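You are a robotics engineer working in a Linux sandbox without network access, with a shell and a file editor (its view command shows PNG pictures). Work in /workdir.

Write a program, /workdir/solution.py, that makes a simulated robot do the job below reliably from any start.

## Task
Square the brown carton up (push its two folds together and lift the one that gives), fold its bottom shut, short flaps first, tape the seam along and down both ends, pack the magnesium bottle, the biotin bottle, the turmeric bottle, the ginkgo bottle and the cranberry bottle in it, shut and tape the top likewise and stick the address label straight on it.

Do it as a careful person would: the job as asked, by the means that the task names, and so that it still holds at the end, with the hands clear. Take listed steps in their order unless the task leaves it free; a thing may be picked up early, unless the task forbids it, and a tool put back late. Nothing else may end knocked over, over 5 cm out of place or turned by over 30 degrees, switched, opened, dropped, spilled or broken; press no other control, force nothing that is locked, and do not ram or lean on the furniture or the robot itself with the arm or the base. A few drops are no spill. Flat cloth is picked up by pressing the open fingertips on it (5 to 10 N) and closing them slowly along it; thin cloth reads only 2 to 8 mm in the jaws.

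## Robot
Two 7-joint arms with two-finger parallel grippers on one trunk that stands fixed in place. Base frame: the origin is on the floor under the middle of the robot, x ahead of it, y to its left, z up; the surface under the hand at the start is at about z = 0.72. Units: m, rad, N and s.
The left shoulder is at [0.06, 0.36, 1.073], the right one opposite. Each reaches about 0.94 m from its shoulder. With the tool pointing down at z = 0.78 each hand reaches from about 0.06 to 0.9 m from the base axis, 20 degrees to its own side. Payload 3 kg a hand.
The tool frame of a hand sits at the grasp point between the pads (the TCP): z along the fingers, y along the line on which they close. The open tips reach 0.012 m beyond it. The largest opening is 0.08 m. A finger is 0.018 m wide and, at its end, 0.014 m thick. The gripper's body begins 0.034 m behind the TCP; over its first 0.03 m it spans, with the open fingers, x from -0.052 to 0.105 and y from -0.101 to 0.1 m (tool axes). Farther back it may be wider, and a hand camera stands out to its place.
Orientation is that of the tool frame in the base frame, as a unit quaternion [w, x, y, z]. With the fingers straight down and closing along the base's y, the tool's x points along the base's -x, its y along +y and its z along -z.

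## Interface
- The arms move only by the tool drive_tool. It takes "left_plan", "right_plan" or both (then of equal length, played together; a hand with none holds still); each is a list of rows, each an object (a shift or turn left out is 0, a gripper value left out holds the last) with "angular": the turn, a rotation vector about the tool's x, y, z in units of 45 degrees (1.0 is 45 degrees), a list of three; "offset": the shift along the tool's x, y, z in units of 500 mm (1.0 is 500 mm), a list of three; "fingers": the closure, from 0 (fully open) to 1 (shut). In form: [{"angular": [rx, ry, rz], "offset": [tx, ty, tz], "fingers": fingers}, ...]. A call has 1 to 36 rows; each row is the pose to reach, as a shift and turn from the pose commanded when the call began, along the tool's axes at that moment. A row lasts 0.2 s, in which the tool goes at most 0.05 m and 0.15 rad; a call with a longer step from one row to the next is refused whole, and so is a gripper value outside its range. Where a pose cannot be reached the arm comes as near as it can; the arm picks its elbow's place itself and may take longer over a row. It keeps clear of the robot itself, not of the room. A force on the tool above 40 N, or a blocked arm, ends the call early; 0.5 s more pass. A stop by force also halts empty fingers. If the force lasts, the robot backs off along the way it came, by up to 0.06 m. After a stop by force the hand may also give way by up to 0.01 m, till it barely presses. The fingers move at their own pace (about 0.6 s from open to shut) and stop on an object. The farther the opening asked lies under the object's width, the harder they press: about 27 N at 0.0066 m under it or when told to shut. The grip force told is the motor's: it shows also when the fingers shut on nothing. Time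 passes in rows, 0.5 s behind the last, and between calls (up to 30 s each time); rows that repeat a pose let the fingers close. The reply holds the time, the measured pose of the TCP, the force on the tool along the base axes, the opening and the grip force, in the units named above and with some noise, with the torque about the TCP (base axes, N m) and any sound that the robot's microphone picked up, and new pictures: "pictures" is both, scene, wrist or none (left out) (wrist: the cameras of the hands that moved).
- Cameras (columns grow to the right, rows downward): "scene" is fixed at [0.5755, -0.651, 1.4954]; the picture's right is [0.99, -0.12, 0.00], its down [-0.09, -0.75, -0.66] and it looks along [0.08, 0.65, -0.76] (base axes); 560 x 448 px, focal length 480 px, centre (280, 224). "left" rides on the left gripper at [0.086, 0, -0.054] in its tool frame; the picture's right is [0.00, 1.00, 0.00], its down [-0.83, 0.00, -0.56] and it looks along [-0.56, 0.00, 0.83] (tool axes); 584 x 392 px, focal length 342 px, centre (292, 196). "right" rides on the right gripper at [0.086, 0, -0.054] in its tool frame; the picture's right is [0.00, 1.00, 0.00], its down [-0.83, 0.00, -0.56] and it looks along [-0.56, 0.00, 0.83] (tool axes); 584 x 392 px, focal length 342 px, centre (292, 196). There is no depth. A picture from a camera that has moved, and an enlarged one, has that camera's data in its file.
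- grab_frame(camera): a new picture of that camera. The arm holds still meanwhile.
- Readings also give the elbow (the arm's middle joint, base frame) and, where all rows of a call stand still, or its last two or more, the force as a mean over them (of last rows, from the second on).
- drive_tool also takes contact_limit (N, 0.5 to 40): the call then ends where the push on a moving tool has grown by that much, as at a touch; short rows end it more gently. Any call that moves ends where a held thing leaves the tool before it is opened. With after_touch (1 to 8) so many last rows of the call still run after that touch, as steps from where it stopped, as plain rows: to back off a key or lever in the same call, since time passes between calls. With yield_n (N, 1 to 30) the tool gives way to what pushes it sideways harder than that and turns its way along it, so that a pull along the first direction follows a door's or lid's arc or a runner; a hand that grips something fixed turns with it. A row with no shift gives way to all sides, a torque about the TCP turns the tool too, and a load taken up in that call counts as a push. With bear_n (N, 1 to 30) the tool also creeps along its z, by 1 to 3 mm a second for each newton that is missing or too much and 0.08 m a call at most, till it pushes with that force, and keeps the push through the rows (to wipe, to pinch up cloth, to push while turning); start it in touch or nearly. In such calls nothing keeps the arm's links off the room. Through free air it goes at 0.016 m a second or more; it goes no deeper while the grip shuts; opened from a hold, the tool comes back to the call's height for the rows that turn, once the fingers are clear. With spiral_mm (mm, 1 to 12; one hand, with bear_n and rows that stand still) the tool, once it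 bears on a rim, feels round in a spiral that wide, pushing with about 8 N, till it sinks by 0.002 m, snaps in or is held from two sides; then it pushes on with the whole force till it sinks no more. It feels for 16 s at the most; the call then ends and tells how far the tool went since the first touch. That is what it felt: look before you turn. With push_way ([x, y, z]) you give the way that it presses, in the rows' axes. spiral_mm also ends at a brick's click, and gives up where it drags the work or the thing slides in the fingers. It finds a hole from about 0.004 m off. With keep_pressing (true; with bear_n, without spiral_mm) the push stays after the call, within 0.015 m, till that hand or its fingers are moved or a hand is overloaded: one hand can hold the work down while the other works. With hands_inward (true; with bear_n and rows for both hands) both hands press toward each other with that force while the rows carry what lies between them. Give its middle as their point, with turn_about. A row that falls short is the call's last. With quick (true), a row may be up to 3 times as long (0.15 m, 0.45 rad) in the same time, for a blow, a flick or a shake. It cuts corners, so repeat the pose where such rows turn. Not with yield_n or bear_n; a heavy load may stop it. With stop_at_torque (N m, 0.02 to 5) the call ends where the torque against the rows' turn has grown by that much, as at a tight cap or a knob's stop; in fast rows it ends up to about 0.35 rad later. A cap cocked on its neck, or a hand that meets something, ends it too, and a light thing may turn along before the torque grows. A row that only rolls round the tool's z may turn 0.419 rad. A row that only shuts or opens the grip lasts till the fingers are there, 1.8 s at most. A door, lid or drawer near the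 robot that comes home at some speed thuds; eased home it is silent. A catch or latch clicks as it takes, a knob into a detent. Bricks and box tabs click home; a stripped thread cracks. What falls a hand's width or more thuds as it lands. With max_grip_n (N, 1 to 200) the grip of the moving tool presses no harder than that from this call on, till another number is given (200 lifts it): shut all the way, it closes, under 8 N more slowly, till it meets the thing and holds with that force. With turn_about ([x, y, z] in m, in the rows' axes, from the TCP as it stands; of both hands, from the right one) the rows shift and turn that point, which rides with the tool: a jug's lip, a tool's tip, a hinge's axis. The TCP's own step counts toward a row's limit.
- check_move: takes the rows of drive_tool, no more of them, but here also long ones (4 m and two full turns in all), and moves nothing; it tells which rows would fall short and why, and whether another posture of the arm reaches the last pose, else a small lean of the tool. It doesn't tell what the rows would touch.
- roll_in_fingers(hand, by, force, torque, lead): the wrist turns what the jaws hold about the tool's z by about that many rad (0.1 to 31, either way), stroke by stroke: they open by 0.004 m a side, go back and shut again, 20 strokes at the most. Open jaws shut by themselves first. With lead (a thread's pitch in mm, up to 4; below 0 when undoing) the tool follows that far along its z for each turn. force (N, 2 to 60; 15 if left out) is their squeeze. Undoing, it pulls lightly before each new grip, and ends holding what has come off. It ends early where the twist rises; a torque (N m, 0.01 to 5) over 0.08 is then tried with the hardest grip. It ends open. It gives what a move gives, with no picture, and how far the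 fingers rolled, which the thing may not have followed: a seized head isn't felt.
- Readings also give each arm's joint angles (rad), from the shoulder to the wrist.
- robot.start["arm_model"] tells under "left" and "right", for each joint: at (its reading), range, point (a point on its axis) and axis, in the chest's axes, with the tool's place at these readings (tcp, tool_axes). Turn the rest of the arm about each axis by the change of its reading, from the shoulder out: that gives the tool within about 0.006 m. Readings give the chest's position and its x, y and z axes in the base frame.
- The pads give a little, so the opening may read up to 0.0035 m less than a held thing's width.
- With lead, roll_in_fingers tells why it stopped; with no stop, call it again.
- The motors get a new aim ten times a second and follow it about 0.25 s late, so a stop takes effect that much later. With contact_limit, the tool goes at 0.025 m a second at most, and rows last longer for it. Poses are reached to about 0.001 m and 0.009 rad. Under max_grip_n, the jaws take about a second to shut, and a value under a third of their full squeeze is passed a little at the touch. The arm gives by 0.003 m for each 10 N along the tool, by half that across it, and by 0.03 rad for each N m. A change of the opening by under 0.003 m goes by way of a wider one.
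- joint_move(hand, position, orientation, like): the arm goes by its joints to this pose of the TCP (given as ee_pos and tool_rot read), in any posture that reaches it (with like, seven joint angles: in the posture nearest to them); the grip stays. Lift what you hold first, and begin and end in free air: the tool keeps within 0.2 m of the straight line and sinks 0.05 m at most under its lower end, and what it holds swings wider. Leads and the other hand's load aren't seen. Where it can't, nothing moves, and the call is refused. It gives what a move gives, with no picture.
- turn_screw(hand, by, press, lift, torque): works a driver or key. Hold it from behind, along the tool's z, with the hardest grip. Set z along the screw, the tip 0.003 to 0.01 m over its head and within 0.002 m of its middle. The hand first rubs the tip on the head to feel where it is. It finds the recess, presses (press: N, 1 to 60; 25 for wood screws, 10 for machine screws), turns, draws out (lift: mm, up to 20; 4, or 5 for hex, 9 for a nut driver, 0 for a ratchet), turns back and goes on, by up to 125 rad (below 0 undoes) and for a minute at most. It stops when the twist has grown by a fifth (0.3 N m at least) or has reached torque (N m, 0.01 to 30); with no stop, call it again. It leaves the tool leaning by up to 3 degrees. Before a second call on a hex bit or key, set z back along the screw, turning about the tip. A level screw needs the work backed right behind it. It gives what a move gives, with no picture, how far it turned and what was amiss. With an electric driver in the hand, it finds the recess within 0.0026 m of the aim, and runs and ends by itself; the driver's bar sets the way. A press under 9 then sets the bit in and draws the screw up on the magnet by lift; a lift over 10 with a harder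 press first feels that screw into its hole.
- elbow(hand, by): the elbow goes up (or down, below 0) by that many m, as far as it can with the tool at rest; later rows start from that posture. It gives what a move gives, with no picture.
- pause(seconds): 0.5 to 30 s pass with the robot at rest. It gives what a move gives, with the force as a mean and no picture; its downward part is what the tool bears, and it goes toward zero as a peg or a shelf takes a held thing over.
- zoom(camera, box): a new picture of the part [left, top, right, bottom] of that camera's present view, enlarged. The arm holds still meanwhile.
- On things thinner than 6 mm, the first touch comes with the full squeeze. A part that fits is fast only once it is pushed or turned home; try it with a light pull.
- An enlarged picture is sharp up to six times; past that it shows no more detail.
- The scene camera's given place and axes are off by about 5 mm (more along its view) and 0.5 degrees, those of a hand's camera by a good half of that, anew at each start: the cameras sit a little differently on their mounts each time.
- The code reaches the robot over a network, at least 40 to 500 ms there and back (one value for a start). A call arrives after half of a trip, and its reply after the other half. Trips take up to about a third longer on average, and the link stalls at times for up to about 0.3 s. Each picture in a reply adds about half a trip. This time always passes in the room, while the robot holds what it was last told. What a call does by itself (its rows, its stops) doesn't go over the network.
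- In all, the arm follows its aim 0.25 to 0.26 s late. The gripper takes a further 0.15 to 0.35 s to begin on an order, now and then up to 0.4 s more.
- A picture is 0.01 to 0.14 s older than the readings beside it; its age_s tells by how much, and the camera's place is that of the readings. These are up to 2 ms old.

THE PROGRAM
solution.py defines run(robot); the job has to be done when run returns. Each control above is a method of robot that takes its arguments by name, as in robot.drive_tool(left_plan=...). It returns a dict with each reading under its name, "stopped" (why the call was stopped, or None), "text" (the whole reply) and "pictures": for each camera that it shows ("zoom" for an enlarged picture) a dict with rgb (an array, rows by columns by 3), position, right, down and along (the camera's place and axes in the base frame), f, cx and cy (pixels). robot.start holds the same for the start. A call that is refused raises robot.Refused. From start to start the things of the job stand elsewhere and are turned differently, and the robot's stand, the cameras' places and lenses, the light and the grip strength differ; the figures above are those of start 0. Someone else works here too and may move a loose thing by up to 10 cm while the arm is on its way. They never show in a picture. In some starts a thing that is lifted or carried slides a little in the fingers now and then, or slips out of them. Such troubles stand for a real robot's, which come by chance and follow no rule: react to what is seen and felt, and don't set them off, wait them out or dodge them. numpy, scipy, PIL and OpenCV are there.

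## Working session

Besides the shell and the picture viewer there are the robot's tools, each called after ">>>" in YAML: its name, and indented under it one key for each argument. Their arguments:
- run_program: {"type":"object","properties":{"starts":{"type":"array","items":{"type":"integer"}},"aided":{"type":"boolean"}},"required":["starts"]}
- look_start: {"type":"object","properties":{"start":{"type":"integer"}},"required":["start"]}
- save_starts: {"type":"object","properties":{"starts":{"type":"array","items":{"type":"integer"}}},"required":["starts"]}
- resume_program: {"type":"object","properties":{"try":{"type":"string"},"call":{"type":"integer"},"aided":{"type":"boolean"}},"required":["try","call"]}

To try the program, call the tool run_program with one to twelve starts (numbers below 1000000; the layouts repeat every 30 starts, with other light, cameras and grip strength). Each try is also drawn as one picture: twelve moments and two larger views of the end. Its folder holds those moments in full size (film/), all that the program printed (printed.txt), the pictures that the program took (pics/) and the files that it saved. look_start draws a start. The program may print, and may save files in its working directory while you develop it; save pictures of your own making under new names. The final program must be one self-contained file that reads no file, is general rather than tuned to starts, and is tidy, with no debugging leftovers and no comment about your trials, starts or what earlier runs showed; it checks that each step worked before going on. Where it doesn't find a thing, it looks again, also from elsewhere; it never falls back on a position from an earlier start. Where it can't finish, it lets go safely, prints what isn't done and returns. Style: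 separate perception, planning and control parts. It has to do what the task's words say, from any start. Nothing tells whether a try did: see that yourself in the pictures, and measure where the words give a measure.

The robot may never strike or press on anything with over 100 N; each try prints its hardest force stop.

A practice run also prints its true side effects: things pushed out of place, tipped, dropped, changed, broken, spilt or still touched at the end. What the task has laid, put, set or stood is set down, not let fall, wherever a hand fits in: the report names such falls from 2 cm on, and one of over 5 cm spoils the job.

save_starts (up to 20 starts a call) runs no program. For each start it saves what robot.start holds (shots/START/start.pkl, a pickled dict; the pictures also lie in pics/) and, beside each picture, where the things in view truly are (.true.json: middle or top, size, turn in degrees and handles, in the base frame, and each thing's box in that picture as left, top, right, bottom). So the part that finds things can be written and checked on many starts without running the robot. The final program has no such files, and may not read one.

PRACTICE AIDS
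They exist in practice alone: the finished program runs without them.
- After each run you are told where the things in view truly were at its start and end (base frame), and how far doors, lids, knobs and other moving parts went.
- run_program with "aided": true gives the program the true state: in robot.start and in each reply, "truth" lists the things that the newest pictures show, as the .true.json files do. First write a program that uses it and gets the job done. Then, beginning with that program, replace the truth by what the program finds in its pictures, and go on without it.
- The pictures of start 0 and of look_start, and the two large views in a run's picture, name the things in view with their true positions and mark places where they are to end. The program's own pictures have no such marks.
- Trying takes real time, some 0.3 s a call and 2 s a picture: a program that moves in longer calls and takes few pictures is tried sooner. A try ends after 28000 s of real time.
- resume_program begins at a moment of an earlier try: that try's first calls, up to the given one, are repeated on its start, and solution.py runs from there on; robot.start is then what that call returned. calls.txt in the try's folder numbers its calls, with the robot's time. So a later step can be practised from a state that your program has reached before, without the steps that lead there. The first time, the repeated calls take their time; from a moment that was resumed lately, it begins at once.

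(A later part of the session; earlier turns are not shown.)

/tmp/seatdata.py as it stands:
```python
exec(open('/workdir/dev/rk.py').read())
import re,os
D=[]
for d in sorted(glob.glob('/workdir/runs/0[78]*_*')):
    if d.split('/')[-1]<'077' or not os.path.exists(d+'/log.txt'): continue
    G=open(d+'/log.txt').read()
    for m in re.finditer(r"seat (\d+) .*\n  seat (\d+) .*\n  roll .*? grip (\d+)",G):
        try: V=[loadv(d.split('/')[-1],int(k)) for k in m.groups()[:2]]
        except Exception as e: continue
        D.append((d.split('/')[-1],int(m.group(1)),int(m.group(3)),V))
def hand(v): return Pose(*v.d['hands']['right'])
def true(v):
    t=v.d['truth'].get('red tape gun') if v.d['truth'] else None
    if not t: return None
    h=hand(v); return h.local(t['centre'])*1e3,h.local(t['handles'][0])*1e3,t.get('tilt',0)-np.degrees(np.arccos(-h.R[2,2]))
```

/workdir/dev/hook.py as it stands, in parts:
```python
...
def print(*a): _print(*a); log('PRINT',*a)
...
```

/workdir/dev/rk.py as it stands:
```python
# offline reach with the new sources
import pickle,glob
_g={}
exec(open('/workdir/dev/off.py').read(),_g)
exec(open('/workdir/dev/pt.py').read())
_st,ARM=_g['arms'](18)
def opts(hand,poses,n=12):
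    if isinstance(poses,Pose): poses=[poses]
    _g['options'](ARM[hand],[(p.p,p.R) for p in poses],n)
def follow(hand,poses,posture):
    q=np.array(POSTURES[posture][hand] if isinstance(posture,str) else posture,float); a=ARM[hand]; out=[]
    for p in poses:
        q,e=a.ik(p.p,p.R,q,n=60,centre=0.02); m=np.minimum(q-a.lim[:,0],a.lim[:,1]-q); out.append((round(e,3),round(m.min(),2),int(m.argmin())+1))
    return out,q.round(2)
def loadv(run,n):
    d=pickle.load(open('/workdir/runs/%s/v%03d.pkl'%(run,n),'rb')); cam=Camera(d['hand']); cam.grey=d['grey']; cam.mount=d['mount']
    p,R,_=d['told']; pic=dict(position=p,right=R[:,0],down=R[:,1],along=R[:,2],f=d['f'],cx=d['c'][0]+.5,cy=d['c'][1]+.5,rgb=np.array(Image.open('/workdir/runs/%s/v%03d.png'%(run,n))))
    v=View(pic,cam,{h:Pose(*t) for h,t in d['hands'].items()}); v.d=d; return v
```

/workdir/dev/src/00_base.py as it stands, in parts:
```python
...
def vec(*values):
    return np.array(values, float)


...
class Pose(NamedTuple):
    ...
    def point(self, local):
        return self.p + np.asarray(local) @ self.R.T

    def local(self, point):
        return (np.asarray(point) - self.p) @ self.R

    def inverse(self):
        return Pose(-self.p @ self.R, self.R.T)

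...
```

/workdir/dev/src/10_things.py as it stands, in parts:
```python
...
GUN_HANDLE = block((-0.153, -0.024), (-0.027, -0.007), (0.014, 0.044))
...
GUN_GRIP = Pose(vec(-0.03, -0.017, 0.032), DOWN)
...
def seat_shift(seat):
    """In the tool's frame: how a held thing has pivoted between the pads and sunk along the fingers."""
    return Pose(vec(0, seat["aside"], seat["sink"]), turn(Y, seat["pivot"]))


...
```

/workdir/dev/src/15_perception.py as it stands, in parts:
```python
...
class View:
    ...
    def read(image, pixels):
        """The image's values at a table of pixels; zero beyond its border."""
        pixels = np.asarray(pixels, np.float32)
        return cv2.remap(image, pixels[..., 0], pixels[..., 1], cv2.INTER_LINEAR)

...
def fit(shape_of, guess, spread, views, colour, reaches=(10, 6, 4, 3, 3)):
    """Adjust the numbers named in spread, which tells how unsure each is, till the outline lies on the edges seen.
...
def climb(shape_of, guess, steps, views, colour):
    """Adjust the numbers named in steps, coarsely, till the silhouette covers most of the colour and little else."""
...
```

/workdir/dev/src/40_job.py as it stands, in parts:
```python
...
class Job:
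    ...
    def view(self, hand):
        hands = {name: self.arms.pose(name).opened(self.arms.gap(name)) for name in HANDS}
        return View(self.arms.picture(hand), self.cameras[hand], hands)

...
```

```bash
cd /workdir; cat > /tmp/s1.py <<'EOF'
exec(open('/tmp/seatdata.py').read())
import pickle
print(len(D))
rows=[]
for run,n,g,V in D:
    t=[true(v) for v in V]
    if t[1] is not None and t[0] is not None:
        print(run,n,g,'T',np.round(t[0][0],1),np.round(t[0][1],1),round(t[0][2],1),'H',np.round(t[1][0],1),np.round(t[1][1],1),round(t[1][2],1))
ims=[]
for k in (0,20,40,60,70,75):
    run,n,g,V=D[k]
    ims.append(np.hstack([v.rgb.astype(np.uint8) for v in V]))
Image.fromarray(np.vstack([np.hstack(ims[i:i+2]) for i in (0,2,4)])).resize((1752,882)).save('/tmp/a.png')
EOF
python3 /tmp/s1.py; grep -n "class Roller" -A75 dev/src/30_control.py; grep -n "def gun_pose" -A50 dev/src/20_planning.py
```

```text
79
080_start42 197 36 T [-27.8  17.3   2.7] [65.7  1.1  2.5] -0.2 H [-27.9  16.5   3.2] [66.1 -0.2  1.9] 0.2
080_start44 155 35 T [-27.7  17.2   2.8] [65.5 -0.6  3.1] -0.3 H [-29.1  16.    2.8] [64.9 -0.1  3.6] 0.2
080_start44 532 35 T [-27.4  17.9   3.1] [65.6  0.5  2.9] -0.1 H [-27.1  17.7   3.7] [66.8  0.4  3.6] 0.2
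080_start47 200 43 T [-27.4  17.2   3. ] [66.7  0.9  2.8] -0.1 H [-27.4  17.1   3. ] [65.7  0.5  1.8] 1.2
080_start47 419 42 T [-27.5  17.2   2.9] [66.2  0.7  2.9] -0.1 H [-28.4  17.2   4.3] [65.5 -0.3  3.2] 0.5
080_start50 158 34 T [-27.8  17.8   3.6] [65.5  0.2  3.5] -0.2 H [-27.6  17.1   3.4] [65.3 -0.2  3.4] 0.1
080_start90 212 28 T [-27.7  17.6   3.6] [66.   0.2  3.4] -0.1 H [-27.1  16.8   2.9] [66.9  0.   2.8] 0.3
080_start90 308 28 T [-28.   17.4   3.4] [65.8  0.2  3.8] -0.3 H [-28.3  17.3   2.5] [65.7  0.4  3. ] 0.3
080_start90 405 28 T [-28.1  17.3   1.8] [65.5 -0.5  1.6] -0.1 H [-29.5  17.2   1.4] [64.5 -1.1  1. ] 0.2
080_start90 536 28 T [-28.3  16.9   2.7] [65.5  0.3  2.2] -0.3 H [-27.7  17.3   3. ] [65.3 -0.7  1.9] 1.2
080_start91 179 20 T [-27.8  17.3   3.2] [65.4  0.5  3.6] -0.3 H [-26.3  17.3   8.4] [65.6  0.3 -6.6] 9.5
080_start91 451 20 T [-27.2  17.3   3.5] [66.   0.5  3.3] -0.1 H [-26.4  16.5   8.2] [65.6  0.4 -6.3] 9.4
080_start94 197 38 T [-27.1  17.6   3. ] [66.3  0.7  2.6] -0.2 H [-26.3  17.2   3.5] [66.7  0.3  3.1] 0.4
080_start94 288 38 T [-27.5  17.6   3.6] [65.7  0.7  3.9] -0.4 H [-27.5  17.3   4.2] [65.5 -0.4  3.5] 0.5
080_start94 385 39 T [-27.6  17.1   2.5] [65.6  0.   2.6] -0.3 H [-27.6  17.4   2.4] [66.3  0.1  2.7] 0.2
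080_start96 178 42 T [-28.9  17.5   3.3] [64.5  0.5  3.7] -0.3 H [-27.7  17.4   5.7] [65.3 -0.5 -0.3] 3.8
080_start96 437 42 T [-28.1  17.6   4.8] [66.3  0.8  4.4] -0.2 H [-27.8  17.5   5.8] [66.3  0.3  3.6] 0.6
080_start97 158 24 T [-27.4  17.2   3.1] [65.7  0.1  3.1] -0.1 H [-28.3  17.    3.8] [65.8  0.3  2.1] 1.2
080_start98 170 43 T [-27.5  17.1   3.4] [66.1 -0.1  3.3] -0.2 H [-27.7  17.2   4.3] [66.3 -0.7  3.1] 0.3
080_start98 510 43 T [-27.8  17.1   3.3] [66.1  0.2  3.6] -0.3 H [-27.2  16.9   3.7] [66.9  0.2  3.3] 0.2
081_start100 160 27 T [-27.6  17.5   3.3] [65.9  0.3  3.1] -0.1 H [-26.8  16.7   4.2] [66.2 -0.2  1.9] 1.3
081_start100 380 27 T [-26.8  17.    3.8] [66.8  1.5  3.4] -0.3 H [-26.9  17.4   6.8] [66.1  0.9 -1.1] 4.4
081_start101 196 41 T [-26.8  17.6   3.6] [66.1  0.9  3.8] -0.2 H [-27.8  17.3   4.3] [66.1 -0.1  2.2] 1.3
081_start101 488 41 T [-27.1  17.1   3.9] [65.8  0.5  3.9] -0.1 H [-26.8  17.6   5.2] [66.2  0.9  4. ] 0.5
081_start101 620 41 T [-27.4  17.7   3.5] [66.4  0.5  3.2] -0.4 H [-28.1  17.1   4.1] [65.9  0.1  3.6] 0.6
081_start102 196 28 T [-27.8  16.6   3.6] [65.9 -0.   3.2] -0.3 H [-28.6  16.5   4.4] [64.5  0.1  3.9] 0.3
081_start103 159 39 T [-27.7  16.8   3.8] [66.4  0.3  3.1] -0.5 H [-27.9  17.4   3.9] [66.2 -0.3  2.2] 1.0
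081_start103 216 38 T [-27.6  16.9   3.6] [66.3  0.8  3. ] -0.4 H [-28.1  16.4   4.9] [65.9 -0.4  3.4] 1.2
081_start103 546 38 T [-27.5  17.2   3.6] [66.4  0.2  3.1] -0.3 H [-28.1  16.6   4.3] [64.9 -0.2  3.3] 0.9
081_start42 197 36 T [-27.1  17.4   3.2] [66.5  0.2  3.6] -0.4 H [-27.9  17.1   4.1] [66.1  0.1  2.6] 0.5
081_start42 541 36 T [-27.9  17.2   3.4] [65.5  0.3  4.2] -0.5 H [-28.1  16.9   3.9] [65.8  0.3  3.9] 0.3
081_start50 158 34 T [-27.6  17.1   3.4] [65.8  0.   3.4] -0.0 H [-28.5  17.7   3.4] [65.5 -0.3  3.3] 0.2
081_start50 476 34 T [-27.8  16.6   3.5] [65.5  0.9  3.5] -0.0 H [-27.3  17.4   3.4] [65.8 -0.1  2.8] 0.3
081_start90 201 28 T [-27.4  17.3   3.5] [65.4  0.2  3.5] -0.1 H [-28.8  17.1   3.4] [65.2 -0.1  2.9] -0.0
081_start90 467 28 T [-28.1  16.7   2.6] [65.7  1.1  2.3] -0.4 H [-28.8  17.4   3.2] [64.3  0.8  1.1] 1.1
081_start93 222 37 T [-27.   16.9   4.5] [66.   1.7  3.9] -0.5 H [-27.   17.5   5.6] [66.  -0.5  2.9] 1.1
081_start93 317 37 T [-27.4  17.7   3.6] [66.5  0.2  3. ] -0.4 H [-26.8  16.6   4.6] [66.2 -0.4  3.8] 0.1
081_start94 213 39 T [-27.3  17.7   3.3] [66.1  0.8  3.3] 0.0 H [-27.8  17.3   3.1] [66.2  0.5  2.4] 0.1
081_start95 178 38 T [-27.5  17.4   4.3] [66.3  1.   4.7] -0.3 H [-27.5  17.4   4.3] [66.4 -0.2  3.6] 0.5
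081_start97 157 24 T [-27.8  17.1   3.1] [66.1  1.2  2.7] -0.3 H [-27.5  17.1   4.4] [65.6  0.3 -0.9] 2.9
081_start98 168 43 T [-27.9  17.3   3.3] [65.8  0.4  3.2] -0.1 H [-27.7  17.3   4.1] [66.3  0.5  2.7] 0.3
081_start98 473 43 T [-27.6  18.    4.4] [65.7 -0.3  4.4] nan H [-27.9  17.2   4.3] [65.1  0.3  3.7] 0.4
134:class Roller:
135-    """Leads the roller of the tape gun, which the right hand holds, over the carton by feel."""
136-
137-    def __init__(self, arms, lid, shift):
138-        self.arms, self.lid, self.shift = arms, lid, shift
139-        self.weight = None
140-
141-    def pose(self, x, z, slant, yaw=0.0):
142-        return self.lid @ gun_pose(x, z, slant, yaw) @ self.shift.inverse()
143-
144-    def place(self, hand_pose):
145-        return self.lid.local((hand_pose @ self.shift).point(ROLLER_IN_TOOL))
146-
147-    def meet_wall(self, point):
148-        """Touch the far wall at this point; gives the trim, by which the hand has to be led off its plan."""
149-        arms = self.arms
150-        self.weight = arms.weigh("right", 1.0)
151-        miss = self.place(arms.pose("right")) - self.place(arms.aim["right"])
152-        if not arms.move(right=self.pose(point.x - 0.018, point.z, 0), step=0.003, contact_limit=2):
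153-            raise Trouble("the tape gun did not meet the carton")
154-        return vec(self.place(arms.pose("right"))[0] - point.x, 0, 0) - miss
155-
156-    def follow(self, path, trim):
157-        """Roll along the path, mending the trim by the force with which the carton bears the roller."""
158-        first_trim = trim
159-        for point in path:
160-            on_a_face = point.force > 0 and point.bearing % 90 == 0
161-            for _ in range(7):
162-                sunk = trim - point.give * point.force * point.normal
163-                self.arms.move(right=self.pose(point.x, point.z, point.slant).moved(self.lid.R @ sunk), step=0.008, swing=0.06)
164-                excess = (self.arms.force("right") - self.weight) @ self.lid.R @ point.normal - point.force
165-                too_light = on_a_face and point.force + excess < 4.7
166-                may_sink = point.force > 0 and (first_trim - trim) @ point.normal < 0.022
167-                trim = trim + point.normal * np.clip((1.2 if too_light else 0.5) * point.give * excess, -0.002 * may_sink, 0.002)
168-                if not (too_light and may_sink):
169-                    break
170-            if on_a_face and point.force + excess < 1.5:
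171-                raise Trouble("the roller has lost the carton")
172-        return trim
173-
174-    def tear_off(self, point):
175-        """Draw the gun off the near wall till the tape snaps on its blade, swinging the wrist away from the shoulder."""
176-        self.arms.move(right=self.pose(point.x - 0.038, point.z, 65, 4), step=0.01)
177-        self.arms.move(right=self.pose(point.x - 0.068, 0, 60, 16), step=0.01)
178-        self.arms.move(right=self.pose(point.x - 0.068, 0.1, 45, 22))
179-
180-
320:def gun_pose(x, z, slant, yaw=0.0):
321-    """The roller at this point, the gun hanging straight down or slanted with its handle toward the robot."""
322-    R = turn(Z, yaw) @ turn(Y, -slant) @ np.column_stack([Z, X, Y])
323-    return Pose(vec(x, 0, z) - R @ ROLLER_IN_TOOL, R)
324-
325-
326-def way_to_hang(lid, station):
327-    """In the base frame: the gun is turned and tipped on its way to the station, its roller always low over the table."""
328-    return [Pose(vec(0.72, lid.p[1] - 0.28, TABLE + 0.085), pointing(90, 90)),
329-            Pose(vec(station.p[0], lid.p[1] - 0.2, TABLE + 0.2), pointing(90, 40)), station]
330-
331-
332-class TapePoint(NamedTuple):
333-    """The roller's middle, the direction (from x toward z) in which the carton bears it, the gun's slant, the force."""
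334-    x: float
335-    z: float
336-    bearing: float
337-    slant: float
338-    force: float
339-
340-    @property
341-    def normal(self):
342-        return vec(cos(self.bearing), 0, sin(self.bearing))
343-
344-    @property
345-    def give(self):
346-        """How far the arm yields there for each newton."""
347-        lever = np.linalg.norm(np.cross(gun_pose(0, 0, self.slant).p, self.normal))
348-        return 0.00025 + 0.022 * lever ** 2
349-
350-
351-def tape_path():
352-    """Up the far wall; round onto the seam; along the seam, clear of the ledge at its end, and down the near wall."""
353-    end, r, k, clear = LENGTH / 2 + CARD, ROLLER_RADIUS, 0.004, 0.006
354-
355-    def corner(x, radius, bearings, slant, force):
356-        return [TapePoint(x + radius * cos(b), -k + radius * sin(b), b, slant, force) for b in bearings]
357-
358-    up = [TapePoint(end + r, z, 0, 0, 5.5) for z in (-0.048, -0.048, -0.04, -0.03, -0.02, -0.011)]
359-    onto = (corner(end - k, r + k, (2, 20, 40, 60, 80), 0, 5.5)
360-            + [TapePoint(x, r, 90, 0, 7) for x in (0.098, 0.09, 0.075, 0.06, 0.045)])
361-    along = ([TapePoint(x, r, 90, np.interp(-x, (-0.045, 0.09), (0, 70)), 7) for x in np.linspace(0.045, -0.1, 9)]
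362-             + corner(k - end, r + k + clear, (110, 135, 160), 74, 0) + [TapePoint(-end - r - clear, -0.01, 180, 76, 0)]
363-             + [TapePoint(-end - r, z, 180, 76, 6) for z in (-0.01, -0.015, -0.022, -0.03, -0.04, -0.05)])
364-    return up, onto, along
365-
366-
367-# ------------------------------------------------------------------------------- bottles and label
368-
369-# Places in the carton, in the order in which they are tried; five are enough unless a bottle has fallen in.
370-CORNERS = [(-0.05, -0.028), (-0.05, 0.029), (0.05, -0.029), (0.05, 0.029)]<string>:15: RuntimeWarning: invalid value encountered in arccos
```

View /tmp/a.png

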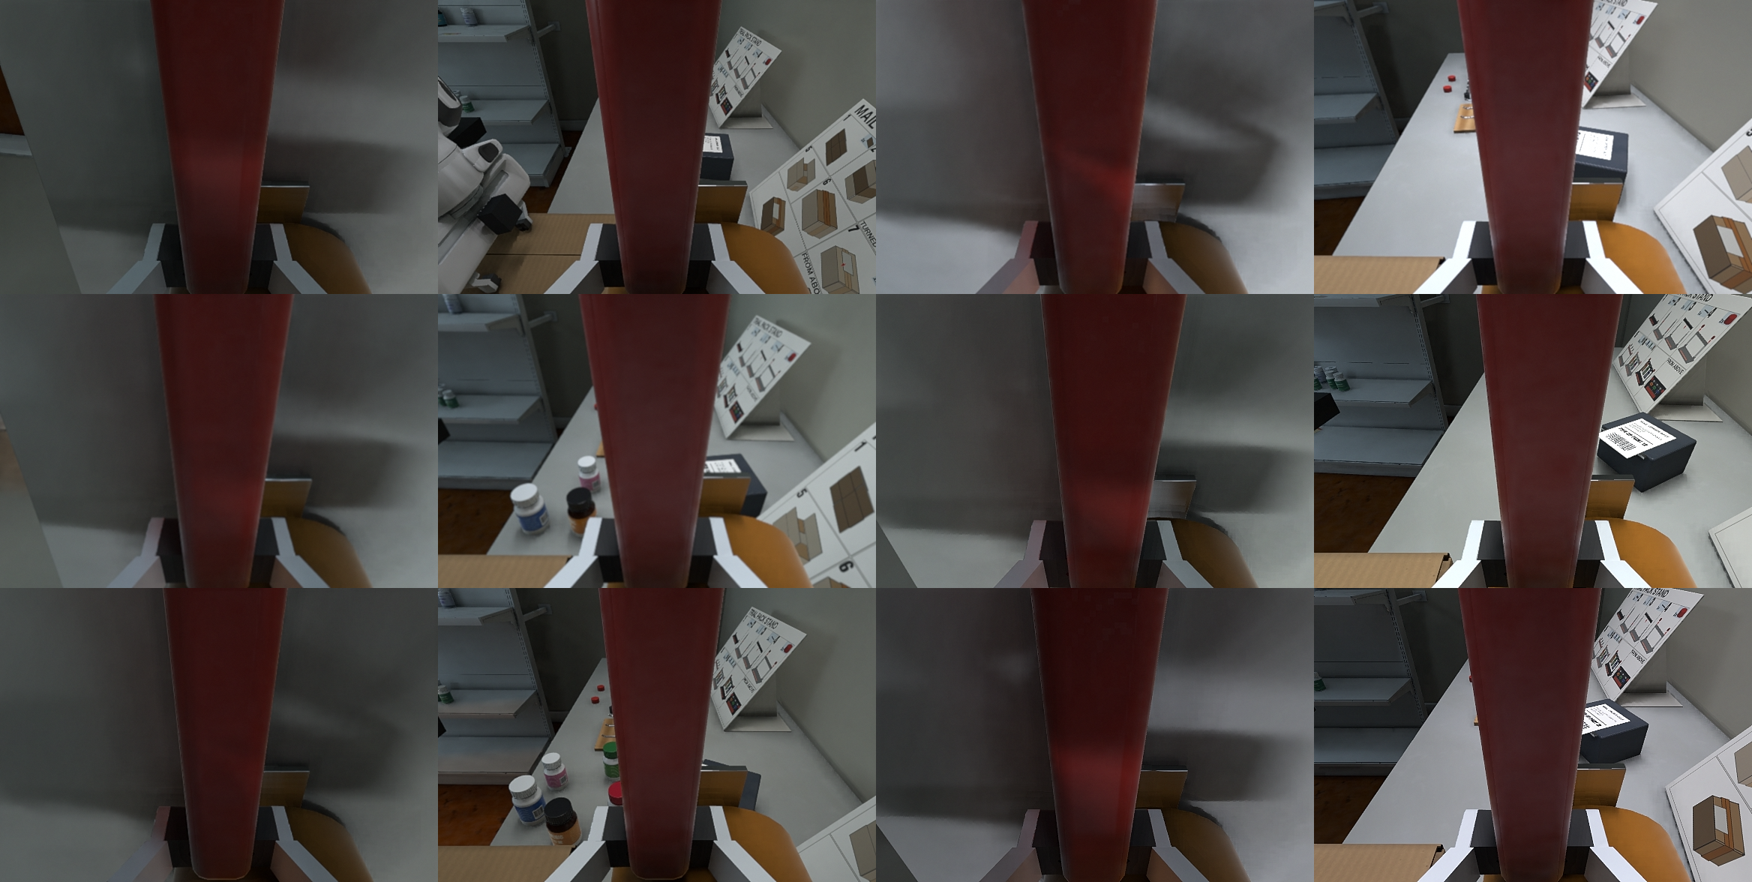

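```bash
cd /workdir; cat > /tmp/s2.py <<'EOF'
exec(open('/tmp/seatdata.py').read())
import warnings; warnings.simplefilter('ignore')
def widths(v,rows=(10,60,120,200,280)):
    out=[]
    for r in rows:
        a=v.rgb[r-8:r+8].mean(0); s=(a[:,0]-a[:,1])/(a.sum(1)+20)
        c=np.median(s[270:314]); m=s>0.5*c
        i=292
        while m[i] and i>0: i-=1
        j=292
        while m[j] and j<583: j+=1
        out.append(j-i-1)
    return out
for run,n,g,V in D:
    t=[true(v) for v in V]
    pv=round(t[1][2]-t[0][2],1) if t[0] is not None and t[1] is not None else None
    w=[widths(v) for v in V]
    print(run[:3],run[9:],n,g,pv,w[0],np.subtract(w[1],w[0]))
EOF
python3 /tmp/s2.py
```

```text
077 65 455 44 None [173, 160, 145, 125, 103] [-8  3  3  1  2]
080 42 197 36 0.3 [182, 170, 153, 128, 107] [5 3 2 6 3]
080 44 155 35 0.4 [171, 159, 144, 123, 102] [2 2 2 2 1]
080 44 532 35 0.3 [171, 159, 144, 123, 100] [2 1 2 1 3]
080 47 200 43 1.3 [173, 161, 145, 124, 102] [4 4 3 3 3]
080 47 419 42 0.6 [172, 159, 144, 123, 101] [1 1 5 1 2]
080 50 158 34 0.2 [175, 163, 148, 127, 105] [4 3 2 1 1]
080 90 212 28 0.5 [153, 142, 128, 110, 91] [ 3  3  2  2 -1]
080 90 308 28 0.5 [153, 142, 128, 109, 91] [ 1  1  1  3 -1]
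080 90 405 28 0.3 [158, 147, 134, 114, 95] [ 3  3  0  2 -1]
080 90 536 28 1.5 [157, 147, 132, 112, 92] [2 1 1 3 0]
080 91 179 20 9.7 [171, 158, 143, 123, 102] [72 63 51 32 46]
080 91 451 20 9.5 [171, 159, 143, 123, 102] [72 60 50 33 17]
080 94 197 38 0.6 [178, 164, 148, 126, 167] [  1   2   2   7 -61]
080 94 288 38 0.9 [172, 160, 144, 123, 103] [ 0 -1  2  3 -1]
080 94 385 39 0.4 [177, 164, 148, 127, 106] [1 1 2 3 1]
080 96 178 42 4.1 [178, 166, 150, 130, 108] [31 25 19 13  6]
080 96 437 42 0.8 [175, 163, 147, 127, 106] [ 6  4  3  1 -2]
080 97 158 24 1.3 [179, 167, 151, 128, 105] [5 5 2 5 4]
080 98 170 43 0.4 [172, 161, 146, 125, 104] [7 5 2 2 2]
080 98 510 43 0.5 [170, 159, 145, 124, 103] [7 4 2 1 1]
081 100 160 27 1.4 [185, 174, 156, 137, 115] [14  9  9  3 -3]
081 100 380 27 4.7 [182, 171, 154, 136, 115] [38 30 25 14  1]
081 101 196 41 1.5 [174, 164, 148, 126, 107] [10  6  5  5  0]
081 101 488 41 0.6 [173, 164, 148, 127, 161] [  8   4   3   3 -55]
081 101 620 41 1.0 [177, 166, 149, 128, 107] [5 2 2 2 1]
081 102 196 28 0.6 [178, 165, 150, 128, 108] [ 2  1  0  1 -5]
081 103 159 39 1.5 [187, 175, 158, 136, 112] [8 5 4 4 3]
081 103 216 38 1.6 [188, 175, 158, 137, 114] [7 6 5 3 1]
081 103 546 38 1.2 [186, 174, 157, 134, 112] [8 6 5 4 3]
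081 42 197 36 0.8 [176, 164, 148, 125, 105] [7 7 4 6 3]
081 42 541 36 0.9 [175, 162, 146, 123, 104] [3 2 2 6 3]
081 50 158 34 0.2 [175, 163, 148, 127, 105] [3 3 2 1 1]
081 50 476 34 0.3 [175, 162, 147, 126, 105] [6 5 3 2 2]
081 90 201 28 0.1 [153, 143, 128, 109, 92] [ 3  2  4  3 -1]
081 90 467 28 1.5 [157, 146, 132, 111, 94] [5 4 3 5 0]
081 93 222 37 1.6 [184, 171, 155, 131, 110] [12 11  8  7  4]
081 93 317 37 0.5 [188, 175, 159, 134, 111] [5 4 2 4 3]
081 94 213 39 0.1 [175, 162, 146, 124, 104] [1 1 3 6 1]
081 95 178 38 0.7 [165, 153, 139, 119, 99] [4 3 2 2 1]
081 97 157 24 3.1 [181, 168, 152, 129, 106] [16 14 10  9 67]
081 98 168 43 0.5 [172, 160, 145, 124, 105] [7 6 3 3 1]
081 98 473 43 nan [167, 156, 142, 122, 100] [5 2 1 0 1]
082 102 226 28 None [179, 166, 150, 129, 108] [11 10  7  4 -2]
082 102 451 28 None [177, 165, 148, 127, 107] [ 6  4  4  3 -2]
082 120 196 36 None [175, 162, 146, 124, 103] [3 2 3 3 1]
082 120 466 36 None [173, 159, 144, 124, 104] [ 2  3  3  2 -1]
082 121 194 45 None [180, 167, 150, 128, 106] [16 13 14  9  7]
082 121 251 45 None [179, 166, 150, 128, 106] [11 10  7  5  5]
082 121 310 45 None [186, 173, 156, 134, 108] [11  9 10  4 11]
082 121 367 45 None [181, 168, 153, 131, 107] [8 6 4 2 6]
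082 121 426 45 None [184, 170, 154, 133, 108] [7 7 5 2 6]
082 121 684 45 None [184, 171, 155, 132, 108] [18 16 11  8  7]
082 121 789 45 None [182, 168, 152, 131, 107] [5 6 6 3 6]
082 122 216 40 None [186, 173, 155, 132, 108] [0 0 1 3 3]
082 122 439 39 None [178, 166, 150, 128, 104] [1 1 0 1 2]
082 123 205 44 None [192, 181, 161, 136, 113] [13  8 10 10  5]
082 123 428 44 None [190, 178, 161, 135, 113] [8 5 5 7 4]
082 123 492 44 None [187, 175, 157, 132, 111] [8 5 5 5 3]
082 123 558 44 None [191, 178, 161, 136, 113] [6 4 6 5 3]
082 123 622 44 None [186, 173, 156, 131, 112] [5 2 3 5 1]
082 123 687 44 None [191, 178, 161, 137, 114] [5 2 3 4 3]
082 124 198 35 None [170, 159, 143, 122, 100] [1 0 1 1 2]
082 124 421 35 None [171, 160, 144, 123, 102] [ 1 -1  0  1  1]
082 125 178 36 None [194, 181, 163, 139, 115] [4 3 2 4 3]
082 125 402 36 None [193, 180, 162, 139, 114] [9 7 5 4 6]
082 126 179 33 None [174, 161, 145, 126, 105] [3 3 3 1 1]
082 126 400 33 None [168, 155, 141, 122, 102] [3 4 2 1 1]
082 127 156 21 None [174, 163, 147, 125, 105] [19 15 12 10  1]
082 127 426 21 None [177, 166, 149, 126, 105] [ 8  5 10  5  3]
082 128 155 32 None [160, 148, 134, 115, 95] [ 1  2  1  2 19]
082 128 377 33 None [160, 149, 135, 116, 95] [4 3 2 2 2]
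082 129 175 35 None [177, 165, 149, 128, 113] [ 5  4  4  3 -5]
082 129 421 35 None [174, 163, 146, 125, 105] [5 3 4 4 0]
082 130 159 36 None [178, 167, 150, 129, 107] [9 5 6 3 3]
082 130 423 36 None [175, 163, 146, 126, 105] [11  9 10  6  3]
082 130 489 36 None [177, 165, 149, 127, 107] [10  7  7  6  4]
082 130 553 36 None [177, 164, 147, 126, 112] [10 10 10  7 -2]
082 130 617 36 None [177, 164, 148, 128, 106] [35 31 26 17 10]
```

```bash
cd /workdir; cat > /tmp/s3.py <<'EOF'
exec(open('/tmp/seatdata.py').read())
import warnings; warnings.simplefilter('ignore')
def est(view,colour,xr=(-0.115,1),sink=None):
    h=hand(view)
    def shape(seat):
        handle = np.clip(GUN_HANDLE, vec(xr[0], -1, -1),vec(xr[1],1,1))
        return [(h @ seat_shift(seat) @ GUN_GRIP.inverse()).point(handle)]
    seat = climb(shape, {"aside": 0.0, "sink": 0.0, "pivot": 0.0}, {"pivot": 4.0}, [view], "red")
    seat, support = fit(shape, seat, {"aside": 0.002, "pivot": 4.0, **({"sink":sink} if sink else {})}, [view], colour, (14, 8, 4, 3))
    return seat,support
R=[]
for run,n,g,V in D:
    t=[true(v) for v in V]
    pv=round(t[1][2]-t[0][2],1) if t[0] is not None and t[1] is not None else np.nan
    row=[pv]; s=''
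    for kw in (dict(colour='red'),dict(colour=None),dict(colour=None,xr=(-0.125,-0.02))):
        e=[est(v,**kw) for v in V]
        row+=[e[0][0]['pivot'],e[1][0]['pivot']]
        s+=' | %5.1f %5.1f d%5.1f as%4.1f su %.2f %.2f'%(e[0][0]['pivot'],e[1][0]['pivot'],e[1][0]['pivot']-e[0][0]['pivot'],1e3*(e[1][0]['aside']-e[0][0]['aside']),e[0][1],e[1][1])
    R.append(row)
    if np.isnan(pv) or abs(pv)>1.4: print(run[:3],run[9:],n,pv,s)
R=np.array(R); ok=~np.isnan(R[:,0])
for k in (1,3,5):
    d=R[ok,k+1]-R[ok,k]; a=R[ok,k+1]
    for nm,x in (('diff',d),('abs',a)):
        c=np.polyfit(R[ok,0],x,1); print(k,nm,c.round(2),np.std(x-np.polyval(c,R[ok,0])).round(2),np.abs(x-np.polyval(c,R[ok,0])).max().round(2))
EOF
python3 /tmp/s3.py
```

```text
077 65 455 nan  |  -2.5  -3.5 d -1.0 as-1.0 su 0.84 0.65 |  -3.4  -3.4 d -0.0 as-0.8 su 0.87 0.64 |  -3.8  -4.0 d -0.2 as-0.8 su 0.88 0.79
080 90 536 1.5  |  -2.3  -1.1 d  1.2 as-1.6 su 0.84 0.82 |  -2.3  -2.3 d -0.0 as-1.3 su 0.82 0.69 |  -2.6  -1.7 d  0.9 as-1.4 su 0.92 0.90
080 91 179 9.7  |  -0.5   6.9 d  7.5 as 0.1 su 0.73 0.58 |  -1.4   7.1 d  8.5 as 0.4 su 0.83 0.69 |  -1.3   7.0 d  8.3 as 0.3 su 0.99 0.97
080 91 451 9.5  |  -0.6   6.8 d  7.4 as-0.5 su 0.73 0.62 |  -1.1   6.9 d  8.1 as-0.4 su 0.84 0.69 |  -1.2   6.9 d  8.1 as-0.4 su 0.89 0.99
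080 96 178 4.1  |  -3.2  -0.8 d  2.3 as-1.2 su 0.88 0.55 |  -3.3  -0.6 d  2.7 as-1.3 su 0.94 0.73 |  -3.7  -1.2 d  2.5 as-1.3 su 0.96 0.64
081 100 380 4.7  |  -0.5  -0.6 d -0.2 as 4.3 su 0.01 0.59 |   0.3  -6.4 d -6.6 as 1.9 su 0.42 0.28 |   0.4  -7.6 d -8.0 as 2.0 su 0.56 0.32
081 101 196 1.5  |  -2.5  -2.9 d -0.5 as-1.4 su 0.99 0.46 |  -6.6  -2.1 d  4.4 as-0.5 su 0.79 0.87 |  -2.8  -2.9 d -0.1 as-1.1 su 0.95 0.87
081 103 159 1.5  |  -3.3   1.8 d  5.2 as-1.7 su 0.39 0.49 | -12.9   2.8 d 15.7 as 0.1 su 0.29 0.67 | -13.7   2.9 d 16.6 as 0.1 su 0.38 0.65
081 103 216 1.6  |  -4.7  -1.5 d  3.2 as-1.5 su 0.43 0.87 | -12.7   0.4 d 13.1 as-0.2 su 0.27 0.61 | -13.6  -1.1 d 12.6 as 0.0 su 0.35 0.82
081 90 467 1.5  |  -2.2  -0.9 d  1.3 as-0.9 su 0.72 0.98 |  -2.3  -1.1 d  1.2 as-0.9 su 0.65 0.97 |  -2.4  -1.1 d  1.4 as-0.9 su 0.64 0.97
081 93 222 1.6  |  -2.8  -2.2 d  0.6 as-1.0 su 0.78 0.59 |  -9.5  -2.3 d  7.2 as 0.3 su 0.67 0.45 |  -9.3  -2.8 d  6.5 as 0.3 su 0.67 0.66
081 97 157 3.1  |  -0.6   2.2 d  2.8 as-0.4 su 0.65 0.85 |  -6.7   2.2 d  9.0 as 1.1 su 0.52 0.95 |  -6.0   2.2 d  8.2 as 0.8 su 0.61 0.99
081 98 473 nan  |  -1.9  -2.5 d -0.6 as-1.5 su 0.92 0.69 |  -8.3  -2.0 d  6.4 as 0.5 su 0.36 0.99 |  -5.6  -2.0 d  3.6 as-0.4 su 0.84 0.98
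082 102 226 nan  |  -1.7  -0.9 d  0.7 as-0.5 su 0.95 0.72 |  -1.8  -0.7 d  1.0 as-0.4 su 0.96 0.92 |  -2.4  -1.3 d  1.1 as-0.3 su 0.97 0.95
082 102 451 nan  |  -2.0  -0.4 d  1.6 as-0.2 su 0.94 0.79 |  -2.2  -0.1 d  2.1 as-0.1 su 0.90 0.96 |  -2.7  -0.2 d  2.5 as-0.0 su 0.93 0.98
082 120 196 nan  |  -2.3  -1.8 d  0.5 as 0.8 su 0.89 0.60 |  -2.4  -1.8 d  0.6 as 0.8 su 0.91 0.85 |  -2.7  -2.0 d  0.7 as 0.8 su 0.93 0.84
082 120 466 nan  |  -2.6  -1.8 d  0.8 as 1.0 su 0.91 0.79 |  -2.6  -1.7 d  0.9 as 1.0 su 0.93 0.94 |  -3.0  -2.0 d  0.9 as 1.0 su 0.97 0.98
082 121 194 nan  |  -3.7   0.3 d  4.0 as-1.7 su 0.52 0.64 | -11.4  -0.1 d 11.3 as 0.3 su 0.36 0.48 | -11.8  -0.5 d 11.2 as 0.4 su 0.33 0.68
082 121 251 nan  |  -5.4  -1.3 d  4.1 as-1.8 su 0.50 0.46 | -14.0  -1.4 d 12.5 as 0.4 su 0.29 0.39 | -14.7  -2.6 d 12.1 as 0.5 su 0.29 0.63
082 121 310 nan  |  -4.0  -0.5 d  3.4 as-1.7 su 0.49 0.62 | -12.2  -0.3 d 11.9 as 0.7 su 0.31 0.89 | -12.5  -1.4 d 11.1 as 0.5 su 0.31 0.67
082 121 367 nan  |  -4.9  -1.3 d  3.6 as-1.9 su 0.50 0.62 | -12.7  -0.6 d 12.1 as 0.5 su 0.32 0.91 | -13.6  -1.5 d 12.2 as 0.5 su 0.33 0.73
082 121 426 nan  |  -0.6  -2.2 d -1.6 as-2.3 su 0.71 0.57 |  -9.9  -1.5 d  8.4 as 1.0 su 0.31 0.67 | -10.5  -2.2 d  8.3 as 0.9 su 0.24 0.68
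082 121 684 nan  |  -2.1   0.1 d  2.2 as-1.6 su 0.68 0.56 | -11.6   0.6 d 12.2 as 1.4 su 0.28 0.78 | -12.1   0.3 d 12.3 as 1.3 su 0.30 0.84
082 121 789 nan  |  -1.2  -0.7 d  0.5 as-1.4 su 0.81 0.73 | -10.6  -0.6 d 10.1 as 1.9 su 0.25 0.94 | -11.9  -1.5 d 10.4 as 1.8 su 0.31 0.76
082 122 216 nan  |  -0.7  -1.5 d -0.8 as-1.4 su 0.99 0.70 |  -8.9   0.3 d  9.2 as-0.1 su 0.46 0.55 |  -9.7  -2.2 d  7.6 as 0.3 su 0.51 1.00
082 122 439 nan  |  -2.0  -1.9 d  0.2 as-2.2 su 0.90 0.99 | -11.2  -2.0 d  9.2 as-0.3 su 0.42 0.99 | -12.2  -2.3 d  9.9 as-0.4 su 0.47 0.99
082 123 205 nan  |   8.7   2.7 d -5.9 as 0.1 su 0.16 0.43 |   8.5   3.0 d -5.5 as 0.3 su 0.41 0.68 |   9.9   2.9 d -7.0 as-0.0 su 0.47 0.68
082 123 428 nan  |   7.4   3.6 d -3.9 as 0.1 su 0.17 0.40 |   7.6   3.8 d -3.9 as 0.3 su 0.44 0.39 |   9.5   1.6 d -7.9 as 0.8 su 0.51 0.49
082 123 492 nan  |   7.0   0.8 d -6.2 as 0.8 su 0.18 0.29 |   7.1   0.3 d -6.8 as 0.7 su 0.39 0.31 |   7.7  -3.4 d-11.1 as 1.3 su 0.61 0.84
082 123 558 nan  |   6.9  -1.1 d -8.0 as 1.2 su 0.14 0.73 |   6.8   0.6 d -6.2 as 1.1 su 0.46 0.58 |   8.2  -0.3 d -8.6 as 1.2 su 0.61 0.99
082 123 622 nan  |  -3.8  -3.0 d  0.8 as-1.4 su 0.48 0.75 |  -7.6  -0.7 d  6.9 as-1.0 su 0.64 0.49 |  -6.9  -2.9 d  4.1 as-0.9 su 0.77 0.91
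082 123 687 nan  |  -4.5  -1.5 d  3.0 as-0.2 su 0.45 0.61 |  -7.5  -0.8 d  6.7 as 0.3 su 0.55 0.77 |  -7.3  -2.4 d  4.8 as-0.1 su 0.70 0.90
082 124 198 nan  |  -0.7  -1.1 d -0.4 as-0.9 su 0.98 0.91 |  -4.8  -5.3 d -0.5 as-0.6 su 0.56 0.68 |  -1.2  -5.5 d -4.2 as 0.2 su 1.00 0.63
082 124 421 nan  |  -0.2  -1.8 d -1.6 as-0.7 su 0.90 0.99 |  -1.0  -4.5 d -3.5 as-0.0 su 0.97 0.57 |  -0.6  -6.0 d -5.4 as 0.2 su 1.00 0.64
082 125 178 nan  |  -0.2  -0.9 d -0.7 as-1.0 su 0.97 0.67 |  -6.8  -0.4 d  6.3 as 0.8 su 0.53 0.86 |  -1.6  -0.5 d  1.0 as-0.6 su 0.55 0.97
082 125 402 nan  |  -2.9   0.2 d  3.1 as-0.6 su 0.52 0.92 |  -8.0   0.1 d  8.1 as 0.5 su 0.50 0.91 |  -5.4  -0.1 d  5.4 as-0.2 su 0.58 0.99
082 126 179 nan  |  -2.4  -2.2 d  0.2 as-1.1 su 0.78 0.72 | -11.6  -2.6 d  9.0 as 1.3 su 0.29 0.60 | -12.0  -2.8 d  9.2 as 1.3 su 0.28 0.77
082 126 400 nan  |  -3.0  -3.7 d -0.7 as-0.9 su 0.81 0.74 | -12.2  -3.9 d  8.3 as 1.6 su 0.28 0.89 | -12.8  -4.1 d  8.7 as 1.6 su 0.24 0.88
082 127 156 nan  |  -2.1   0.8 d  2.9 as 0.7 su 0.99 0.94 |  -1.4   0.7 d  2.1 as 1.0 su 0.73 0.95 |  -1.6   0.5 d  2.0 as 1.0 su 0.79 0.99
082 127 426 nan  |  -1.1  -0.8 d  0.3 as-0.5 su 0.67 0.90 |  -1.1  -0.6 d  0.5 as-0.4 su 0.71 0.99 |  -1.2  -0.8 d  0.4 as-0.4 su 0.76 1.00
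082 128 155 nan  |   1.4  -1.4 d -2.8 as-0.7 su 0.42 0.70 |  -0.6  -1.4 d -0.8 as-1.0 su 0.46 0.82 |  -2.9  -1.6 d  1.4 as-1.3 su 0.94 0.99
082 128 377 nan  |  -0.4  -0.9 d -0.6 as-1.0 su 0.59 0.88 |  -0.9  -1.0 d -0.1 as-0.9 su 0.68 0.90 |  -2.0  -1.1 d  0.9 as-1.0 su 0.96 0.99
082 129 175 nan  |  -1.0  -1.7 d -0.8 as-0.4 su 0.77 0.78 |  -0.8   0.4 d  1.2 as-0.8 su 0.50 0.53 |  -0.8  -1.7 d -0.9 as-0.4 su 0.94 0.78
082 129 421 nan  |   0.6  -2.4 d -3.1 as-0.7 su 0.48 0.78 |   1.2  -2.0 d -3.2 as-0.3 su 0.52 0.88 |   2.2  -2.2 d -4.4 as-0.1 su 0.58 0.94
082 130 159 nan  |  -2.8   0.1 d  2.9 as 0.7 su 0.47 0.82 |  -7.2  -5.7 d  1.5 as 0.1 su 0.65 0.35 |  -6.8  -2.3 d  4.6 as 1.0 su 0.65 0.82
082 130 423 nan  |  -7.6  -0.3 d  7.3 as 0.3 su 0.44 0.90 | -13.2  -0.2 d 13.0 as 1.5 su 0.48 0.95 | -13.8  -0.7 d 13.1 as 1.4 su 0.54 0.87
082 130 489 nan  |  -6.6   1.4 d  8.0 as 0.6 su 0.44 0.89 |  -9.0   1.3 d 10.3 as 1.1 su 0.57 0.94 |  -9.6   1.4 d 11.1 as 1.1 su 0.51 0.99
082 130 553 nan  |  -7.1   1.0 d  8.1 as 0.6 su 0.45 0.91 | -10.1   0.9 d 11.0 as 1.1 su 0.58 0.96 | -12.9   0.9 d 13.8 as 1.6 su 0.50 0.96
082 130 617 nan  |  -0.0   4.4 d  4.4 as 0.4 su 0.60 0.85 |  -6.3   4.1 d 10.4 as 1.9 su 0.70 0.88 |  -6.4   4.1 d 10.5 as 1.8 su 0.75 0.96
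1 diff [ 0.77 -0.64] 1.69 5.98
1 abs [ 0.92 -2.74] 1.39 3.2
3 diff [0.63 1.62] 4.71 13.17
3 abs [ 0.81 -2.61] 2.0 7.57
5 diff [0.61 1.19] 4.55 14.53
5 abs [ 0.79 -2.89] 2.2 8.4
```

```bash
cd /workdir; cat > /tmp/s4.py <<'EOF'
exec(open('/tmp/seatdata.py').read())
import warnings; warnings.simplefilter('ignore')
GUN_HANDLE_WIDTH=0.02
def find_gun_pivot(view, hand):
    """How far the held tape gun is pivoted between the pads, from how wide its handle looks right under that hand's camera."""
    rows, middle = np.arange(10, 110, 10), int(view.centre[0])
    lines = cv2.blur(view.rgb, (1, 9))[rows]
    redness = (lines[..., 0] - lines[..., 1]) / (lines.sum(2) + 20)
    inner = np.median(redness[:, middle - 25:middle + 25], axis=1, keepdims=True)
    on_handle = redness > 0.6 * inner
    widths = np.argmin(on_handle[:, middle:], axis=1) + np.argmin(on_handle[:, middle - 1::-1], axis=1)
    if np.median(inner) < 0.1 or np.median(widths) < 50:
        return None
    rays = np.column_stack([0 * rows, rows - view.centre[1], np.full(len(rows), view.focal)])
    ahead, _, depth = hand.local(view.told.point(rays * GUN_HANDLE_WIDTH / np.maximum(widths, 1)[:, None])).T
    return np.degrees(np.median(np.arctan2(-0.012 - depth, ahead))),np.median(inner)
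R=[]
for run,n,g,V in D:
    t=[true(v) for v in V]
    pv=round(t[1][2]-t[0][2],1) if t[0] is not None and t[1] is not None else np.nan
    # from the two true points
    pp=np.nan
    if t[0] is not None and t[1] is not None:
        a=[np.degrees(np.arctan2(-(k[1][2]-k[0][2]),k[1][0]-k[0][0])) for k in t]; pp=a[1]-a[0]
    e=[find_gun_pivot(v,hand(v)) for v in V]
    R.append((pp,e[0][0],e[1][0]))
    print(run[:3],run[9:],n,pv,'%.1f'%pp,'| %.1f %.1f d %.1f  in %.2f %.2f'%(e[0][0],e[1][0],e[1][0]-e[0][0],e[0][1],e[1][1]))
R=np.array(R); ok=~np.isnan(R[:,0])
for nm,x in (('diff',R[ok,2]-R[ok,1]),('abs',R[ok,2])):
    c=np.polyfit(R[ok,0],x,1); print(nm,c.round(2),np.std(x-np.polyval(c,R[ok,0])).round(2),np.abs(x-np.polyval(c,R[ok,0])).max().round(2))
print(R[:,1].mean(),R[:,1].std())
EOF
python3 /tmp/s4.py
```

```text
077 65 455 nan nan | -1.9 -2.7 d -0.8  in 0.33 0.31
080 42 197 0.3 0.6 | -0.2 0.4 d 0.6  in 0.35 0.26
080 44 155 0.4 -0.3 | -2.2 -2.9 d -0.7  in 0.32 0.28
080 44 532 0.3 -0.1 | -1.9 -2.8 d -1.0  in 0.32 0.29
080 47 200 1.3 0.6 | -2.0 -1.8 d 0.2  in 0.33 0.29
080 47 419 0.6 0.7 | -2.0 -3.0 d -1.0  in 0.33 0.31
080 50 158 0.2 -0.1 | -1.4 -0.5 d 0.9  in 0.42 0.29
080 90 212 0.5 -0.1 | -6.5 -5.6 d 1.0  in 0.36 0.33
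080 90 308 0.5 -0.0 | -6.9 -6.1 d 0.7  in 0.37 0.32
080 90 405 0.3 0.1 | -5.2 -4.5 d 0.7  in 0.35 0.31
080 90 536 1.5 0.4 | -5.6 -4.7 d 1.0  in 0.34 0.31
080 91 179 9.7 9.5 | -2.2 7.0 d 9.2  in 0.32 0.22
080 91 451 9.5 8.8 | -2.0 6.9 d 8.9  in 0.33 0.23
080 94 197 0.6 0.0 | -1.0 -2.1 d -1.1  in 0.37 0.31
080 94 288 0.9 0.6 | -1.7 -3.1 d -1.3  in 0.34 0.32
080 94 385 0.4 -0.1 | -0.9 -1.8 d -0.9  in 0.34 0.32
080 96 178 4.1 4.0 | -1.1 2.4 d 3.4  in 0.37 0.25
080 96 437 0.8 1.1 | -1.7 -1.1 d 0.5  in 0.36 0.27
080 97 158 1.3 1.0 | -0.5 -0.2 d 0.4  in 0.31 0.25
080 98 170 0.4 0.7 | -2.1 -1.9 d 0.3  in 0.32 0.25
080 98 510 0.5 0.4 | -2.2 -2.1 d 0.2  in 0.33 0.26
081 100 160 1.4 1.3 | 0.3 1.9 d 1.6  in 0.40 0.27
081 100 380 4.7 4.6 | -0.0 3.9 d 3.9  in 0.38 0.26
081 101 196 1.5 1.4 | -1.6 -0.7 d 0.9  in 0.36 0.28
081 101 488 0.6 0.7 | -1.8 -1.7 d 0.0  in 0.36 0.27
081 101 620 1.0 0.2 | -0.9 -1.2 d -0.3  in 0.34 0.29
081 102 196 0.6 0.1 | -0.9 -1.3 d -0.4  in 0.32 0.24
081 103 159 1.5 0.6 | 0.9 1.4 d 0.5  in 0.38 0.28
081 103 216 1.6 0.5 | 0.8 0.5 d -0.4  in 0.38 0.28
081 103 546 1.2 0.3 | 0.8 0.4 d -0.4  in 0.38 0.28
081 42 197 0.8 1.1 | -1.2 -0.0 d 1.2  in 0.37 0.26
081 42 541 0.9 0.5 | -1.6 -1.1 d 0.5  in 0.36 0.28
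081 50 158 0.2 0.1 | -1.2 -0.3 d 0.9  in 0.39 0.29
081 50 476 0.3 0.4 | -1.5 -0.5 d 1.0  in 0.38 0.29
081 90 201 0.1 0.3 | -6.5 -5.9 d 0.6  in 0.36 0.30
081 90 467 1.5 1.1 | -5.6 -4.7 d 0.9  in 0.36 0.32
081 93 222 1.6 1.3 | 0.3 0.9 d 0.6  in 0.37 0.27
081 93 317 0.5 0.1 | 0.9 0.2 d -0.7  in 0.38 0.28
081 94 213 0.1 0.5 | -1.7 -2.0 d -0.3  in 0.38 0.32
081 95 178 0.7 0.7 | -3.3 -2.6 d 0.8  in 0.33 0.25
081 97 157 3.1 3.0 | -0.2 2.1 d 2.3  in 0.31 0.24
081 98 168 0.5 0.8 | -2.0 -1.5 d 0.5  in 0.33 0.26
081 98 473 nan 0.3 | -2.9 -2.6 d 0.3  in 0.32 0.26
082 102 226 nan nan | -0.7 0.4 d 1.1  in 0.31 0.24
082 102 451 nan nan | -1.0 0.4 d 1.4  in 0.32 0.24
082 120 196 nan nan | -1.3 -0.9 d 0.5  in 0.34 0.25
082 120 466 nan nan | -2.0 -1.3 d 0.7  in 0.38 0.26
082 121 194 nan nan | -0.3 1.6 d 1.9  in 0.34 0.25
082 121 251 nan nan | -0.6 0.6 d 1.2  in 0.34 0.26
082 121 310 nan nan | 0.7 0.7 d 0.0  in 0.34 0.27
082 121 367 nan nan | -0.3 0.4 d 0.7  in 0.33 0.27
082 121 426 nan nan | 0.1 -0.0 d -0.1  in 0.34 0.27
082 121 684 nan nan | 0.1 2.1 d 2.0  in 0.35 0.26
082 121 789 nan nan | -0.4 0.1 d 0.5  in 0.37 0.28
082 122 216 nan nan | 0.7 -0.5 d -1.3  in 0.30 0.26
082 122 439 nan nan | -0.3 -0.6 d -0.3  in 0.29 0.29
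082 123 205 nan nan | 1.6 2.4 d 0.8  in 0.34 0.25
082 123 428 nan nan | 1.5 1.5 d -0.0  in 0.34 0.27
082 123 492 nan nan | 0.6 0.4 d -0.2  in 0.33 0.27
082 123 558 nan nan | 1.4 1.4 d -0.0  in 0.34 0.28
082 123 622 nan nan | 0.5 -0.1 d -0.6  in 0.34 0.28
082 123 687 nan nan | 1.7 1.4 d -0.3  in 0.34 0.28
082 124 198 nan nan | -2.1 -2.6 d -0.5  in 0.31 0.29
082 124 421 nan nan | -1.7 -3.2 d -1.5  in 0.31 0.29
082 125 178 nan nan | 1.9 1.6 d -0.3  in 0.31 0.26
082 125 402 nan nan | 1.9 2.2 d 0.4  in 0.31 0.26
082 126 179 nan nan | -1.4 -1.2 d 0.2  in 0.36 0.29
082 126 400 nan nan | -2.6 -2.6 d -0.0  in 0.37 0.29
082 127 156 nan nan | -1.5 1.8 d 3.3  in 0.35 0.26
082 127 426 nan nan | -1.0 0.3 d 1.2  in 0.35 0.26
082 128 155 nan nan | -4.6 -4.5 d 0.0  in 0.31 0.29
082 128 377 nan nan | -4.5 -4.0 d 0.5  in 0.33 0.29
082 129 175 nan nan | -0.9 -0.2 d 0.6  in 0.33 0.27
082 129 421 nan nan | -1.4 -0.8 d 0.6  in 0.29 0.28
082 130 159 nan nan | -0.8 -0.5 d 0.3  in 0.34 0.27
082 130 423 nan nan | -1.2 -0.7 d 0.5  in 0.35 0.26
082 130 489 nan nan | -0.9 0.2 d 1.1  in 0.35 0.26
082 130 553 nan nan | -1.4 -0.0 d 1.4  in 0.35 0.26
082 130 617 nan nan | -0.9 3.6 d 4.6  in 0.36 0.24
diff [ 0.98 -0.27] 0.65 1.68
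abs [ 1.08 -2.24] 1.77 4.02
-1.2814146077354034 1.888277434584653
```

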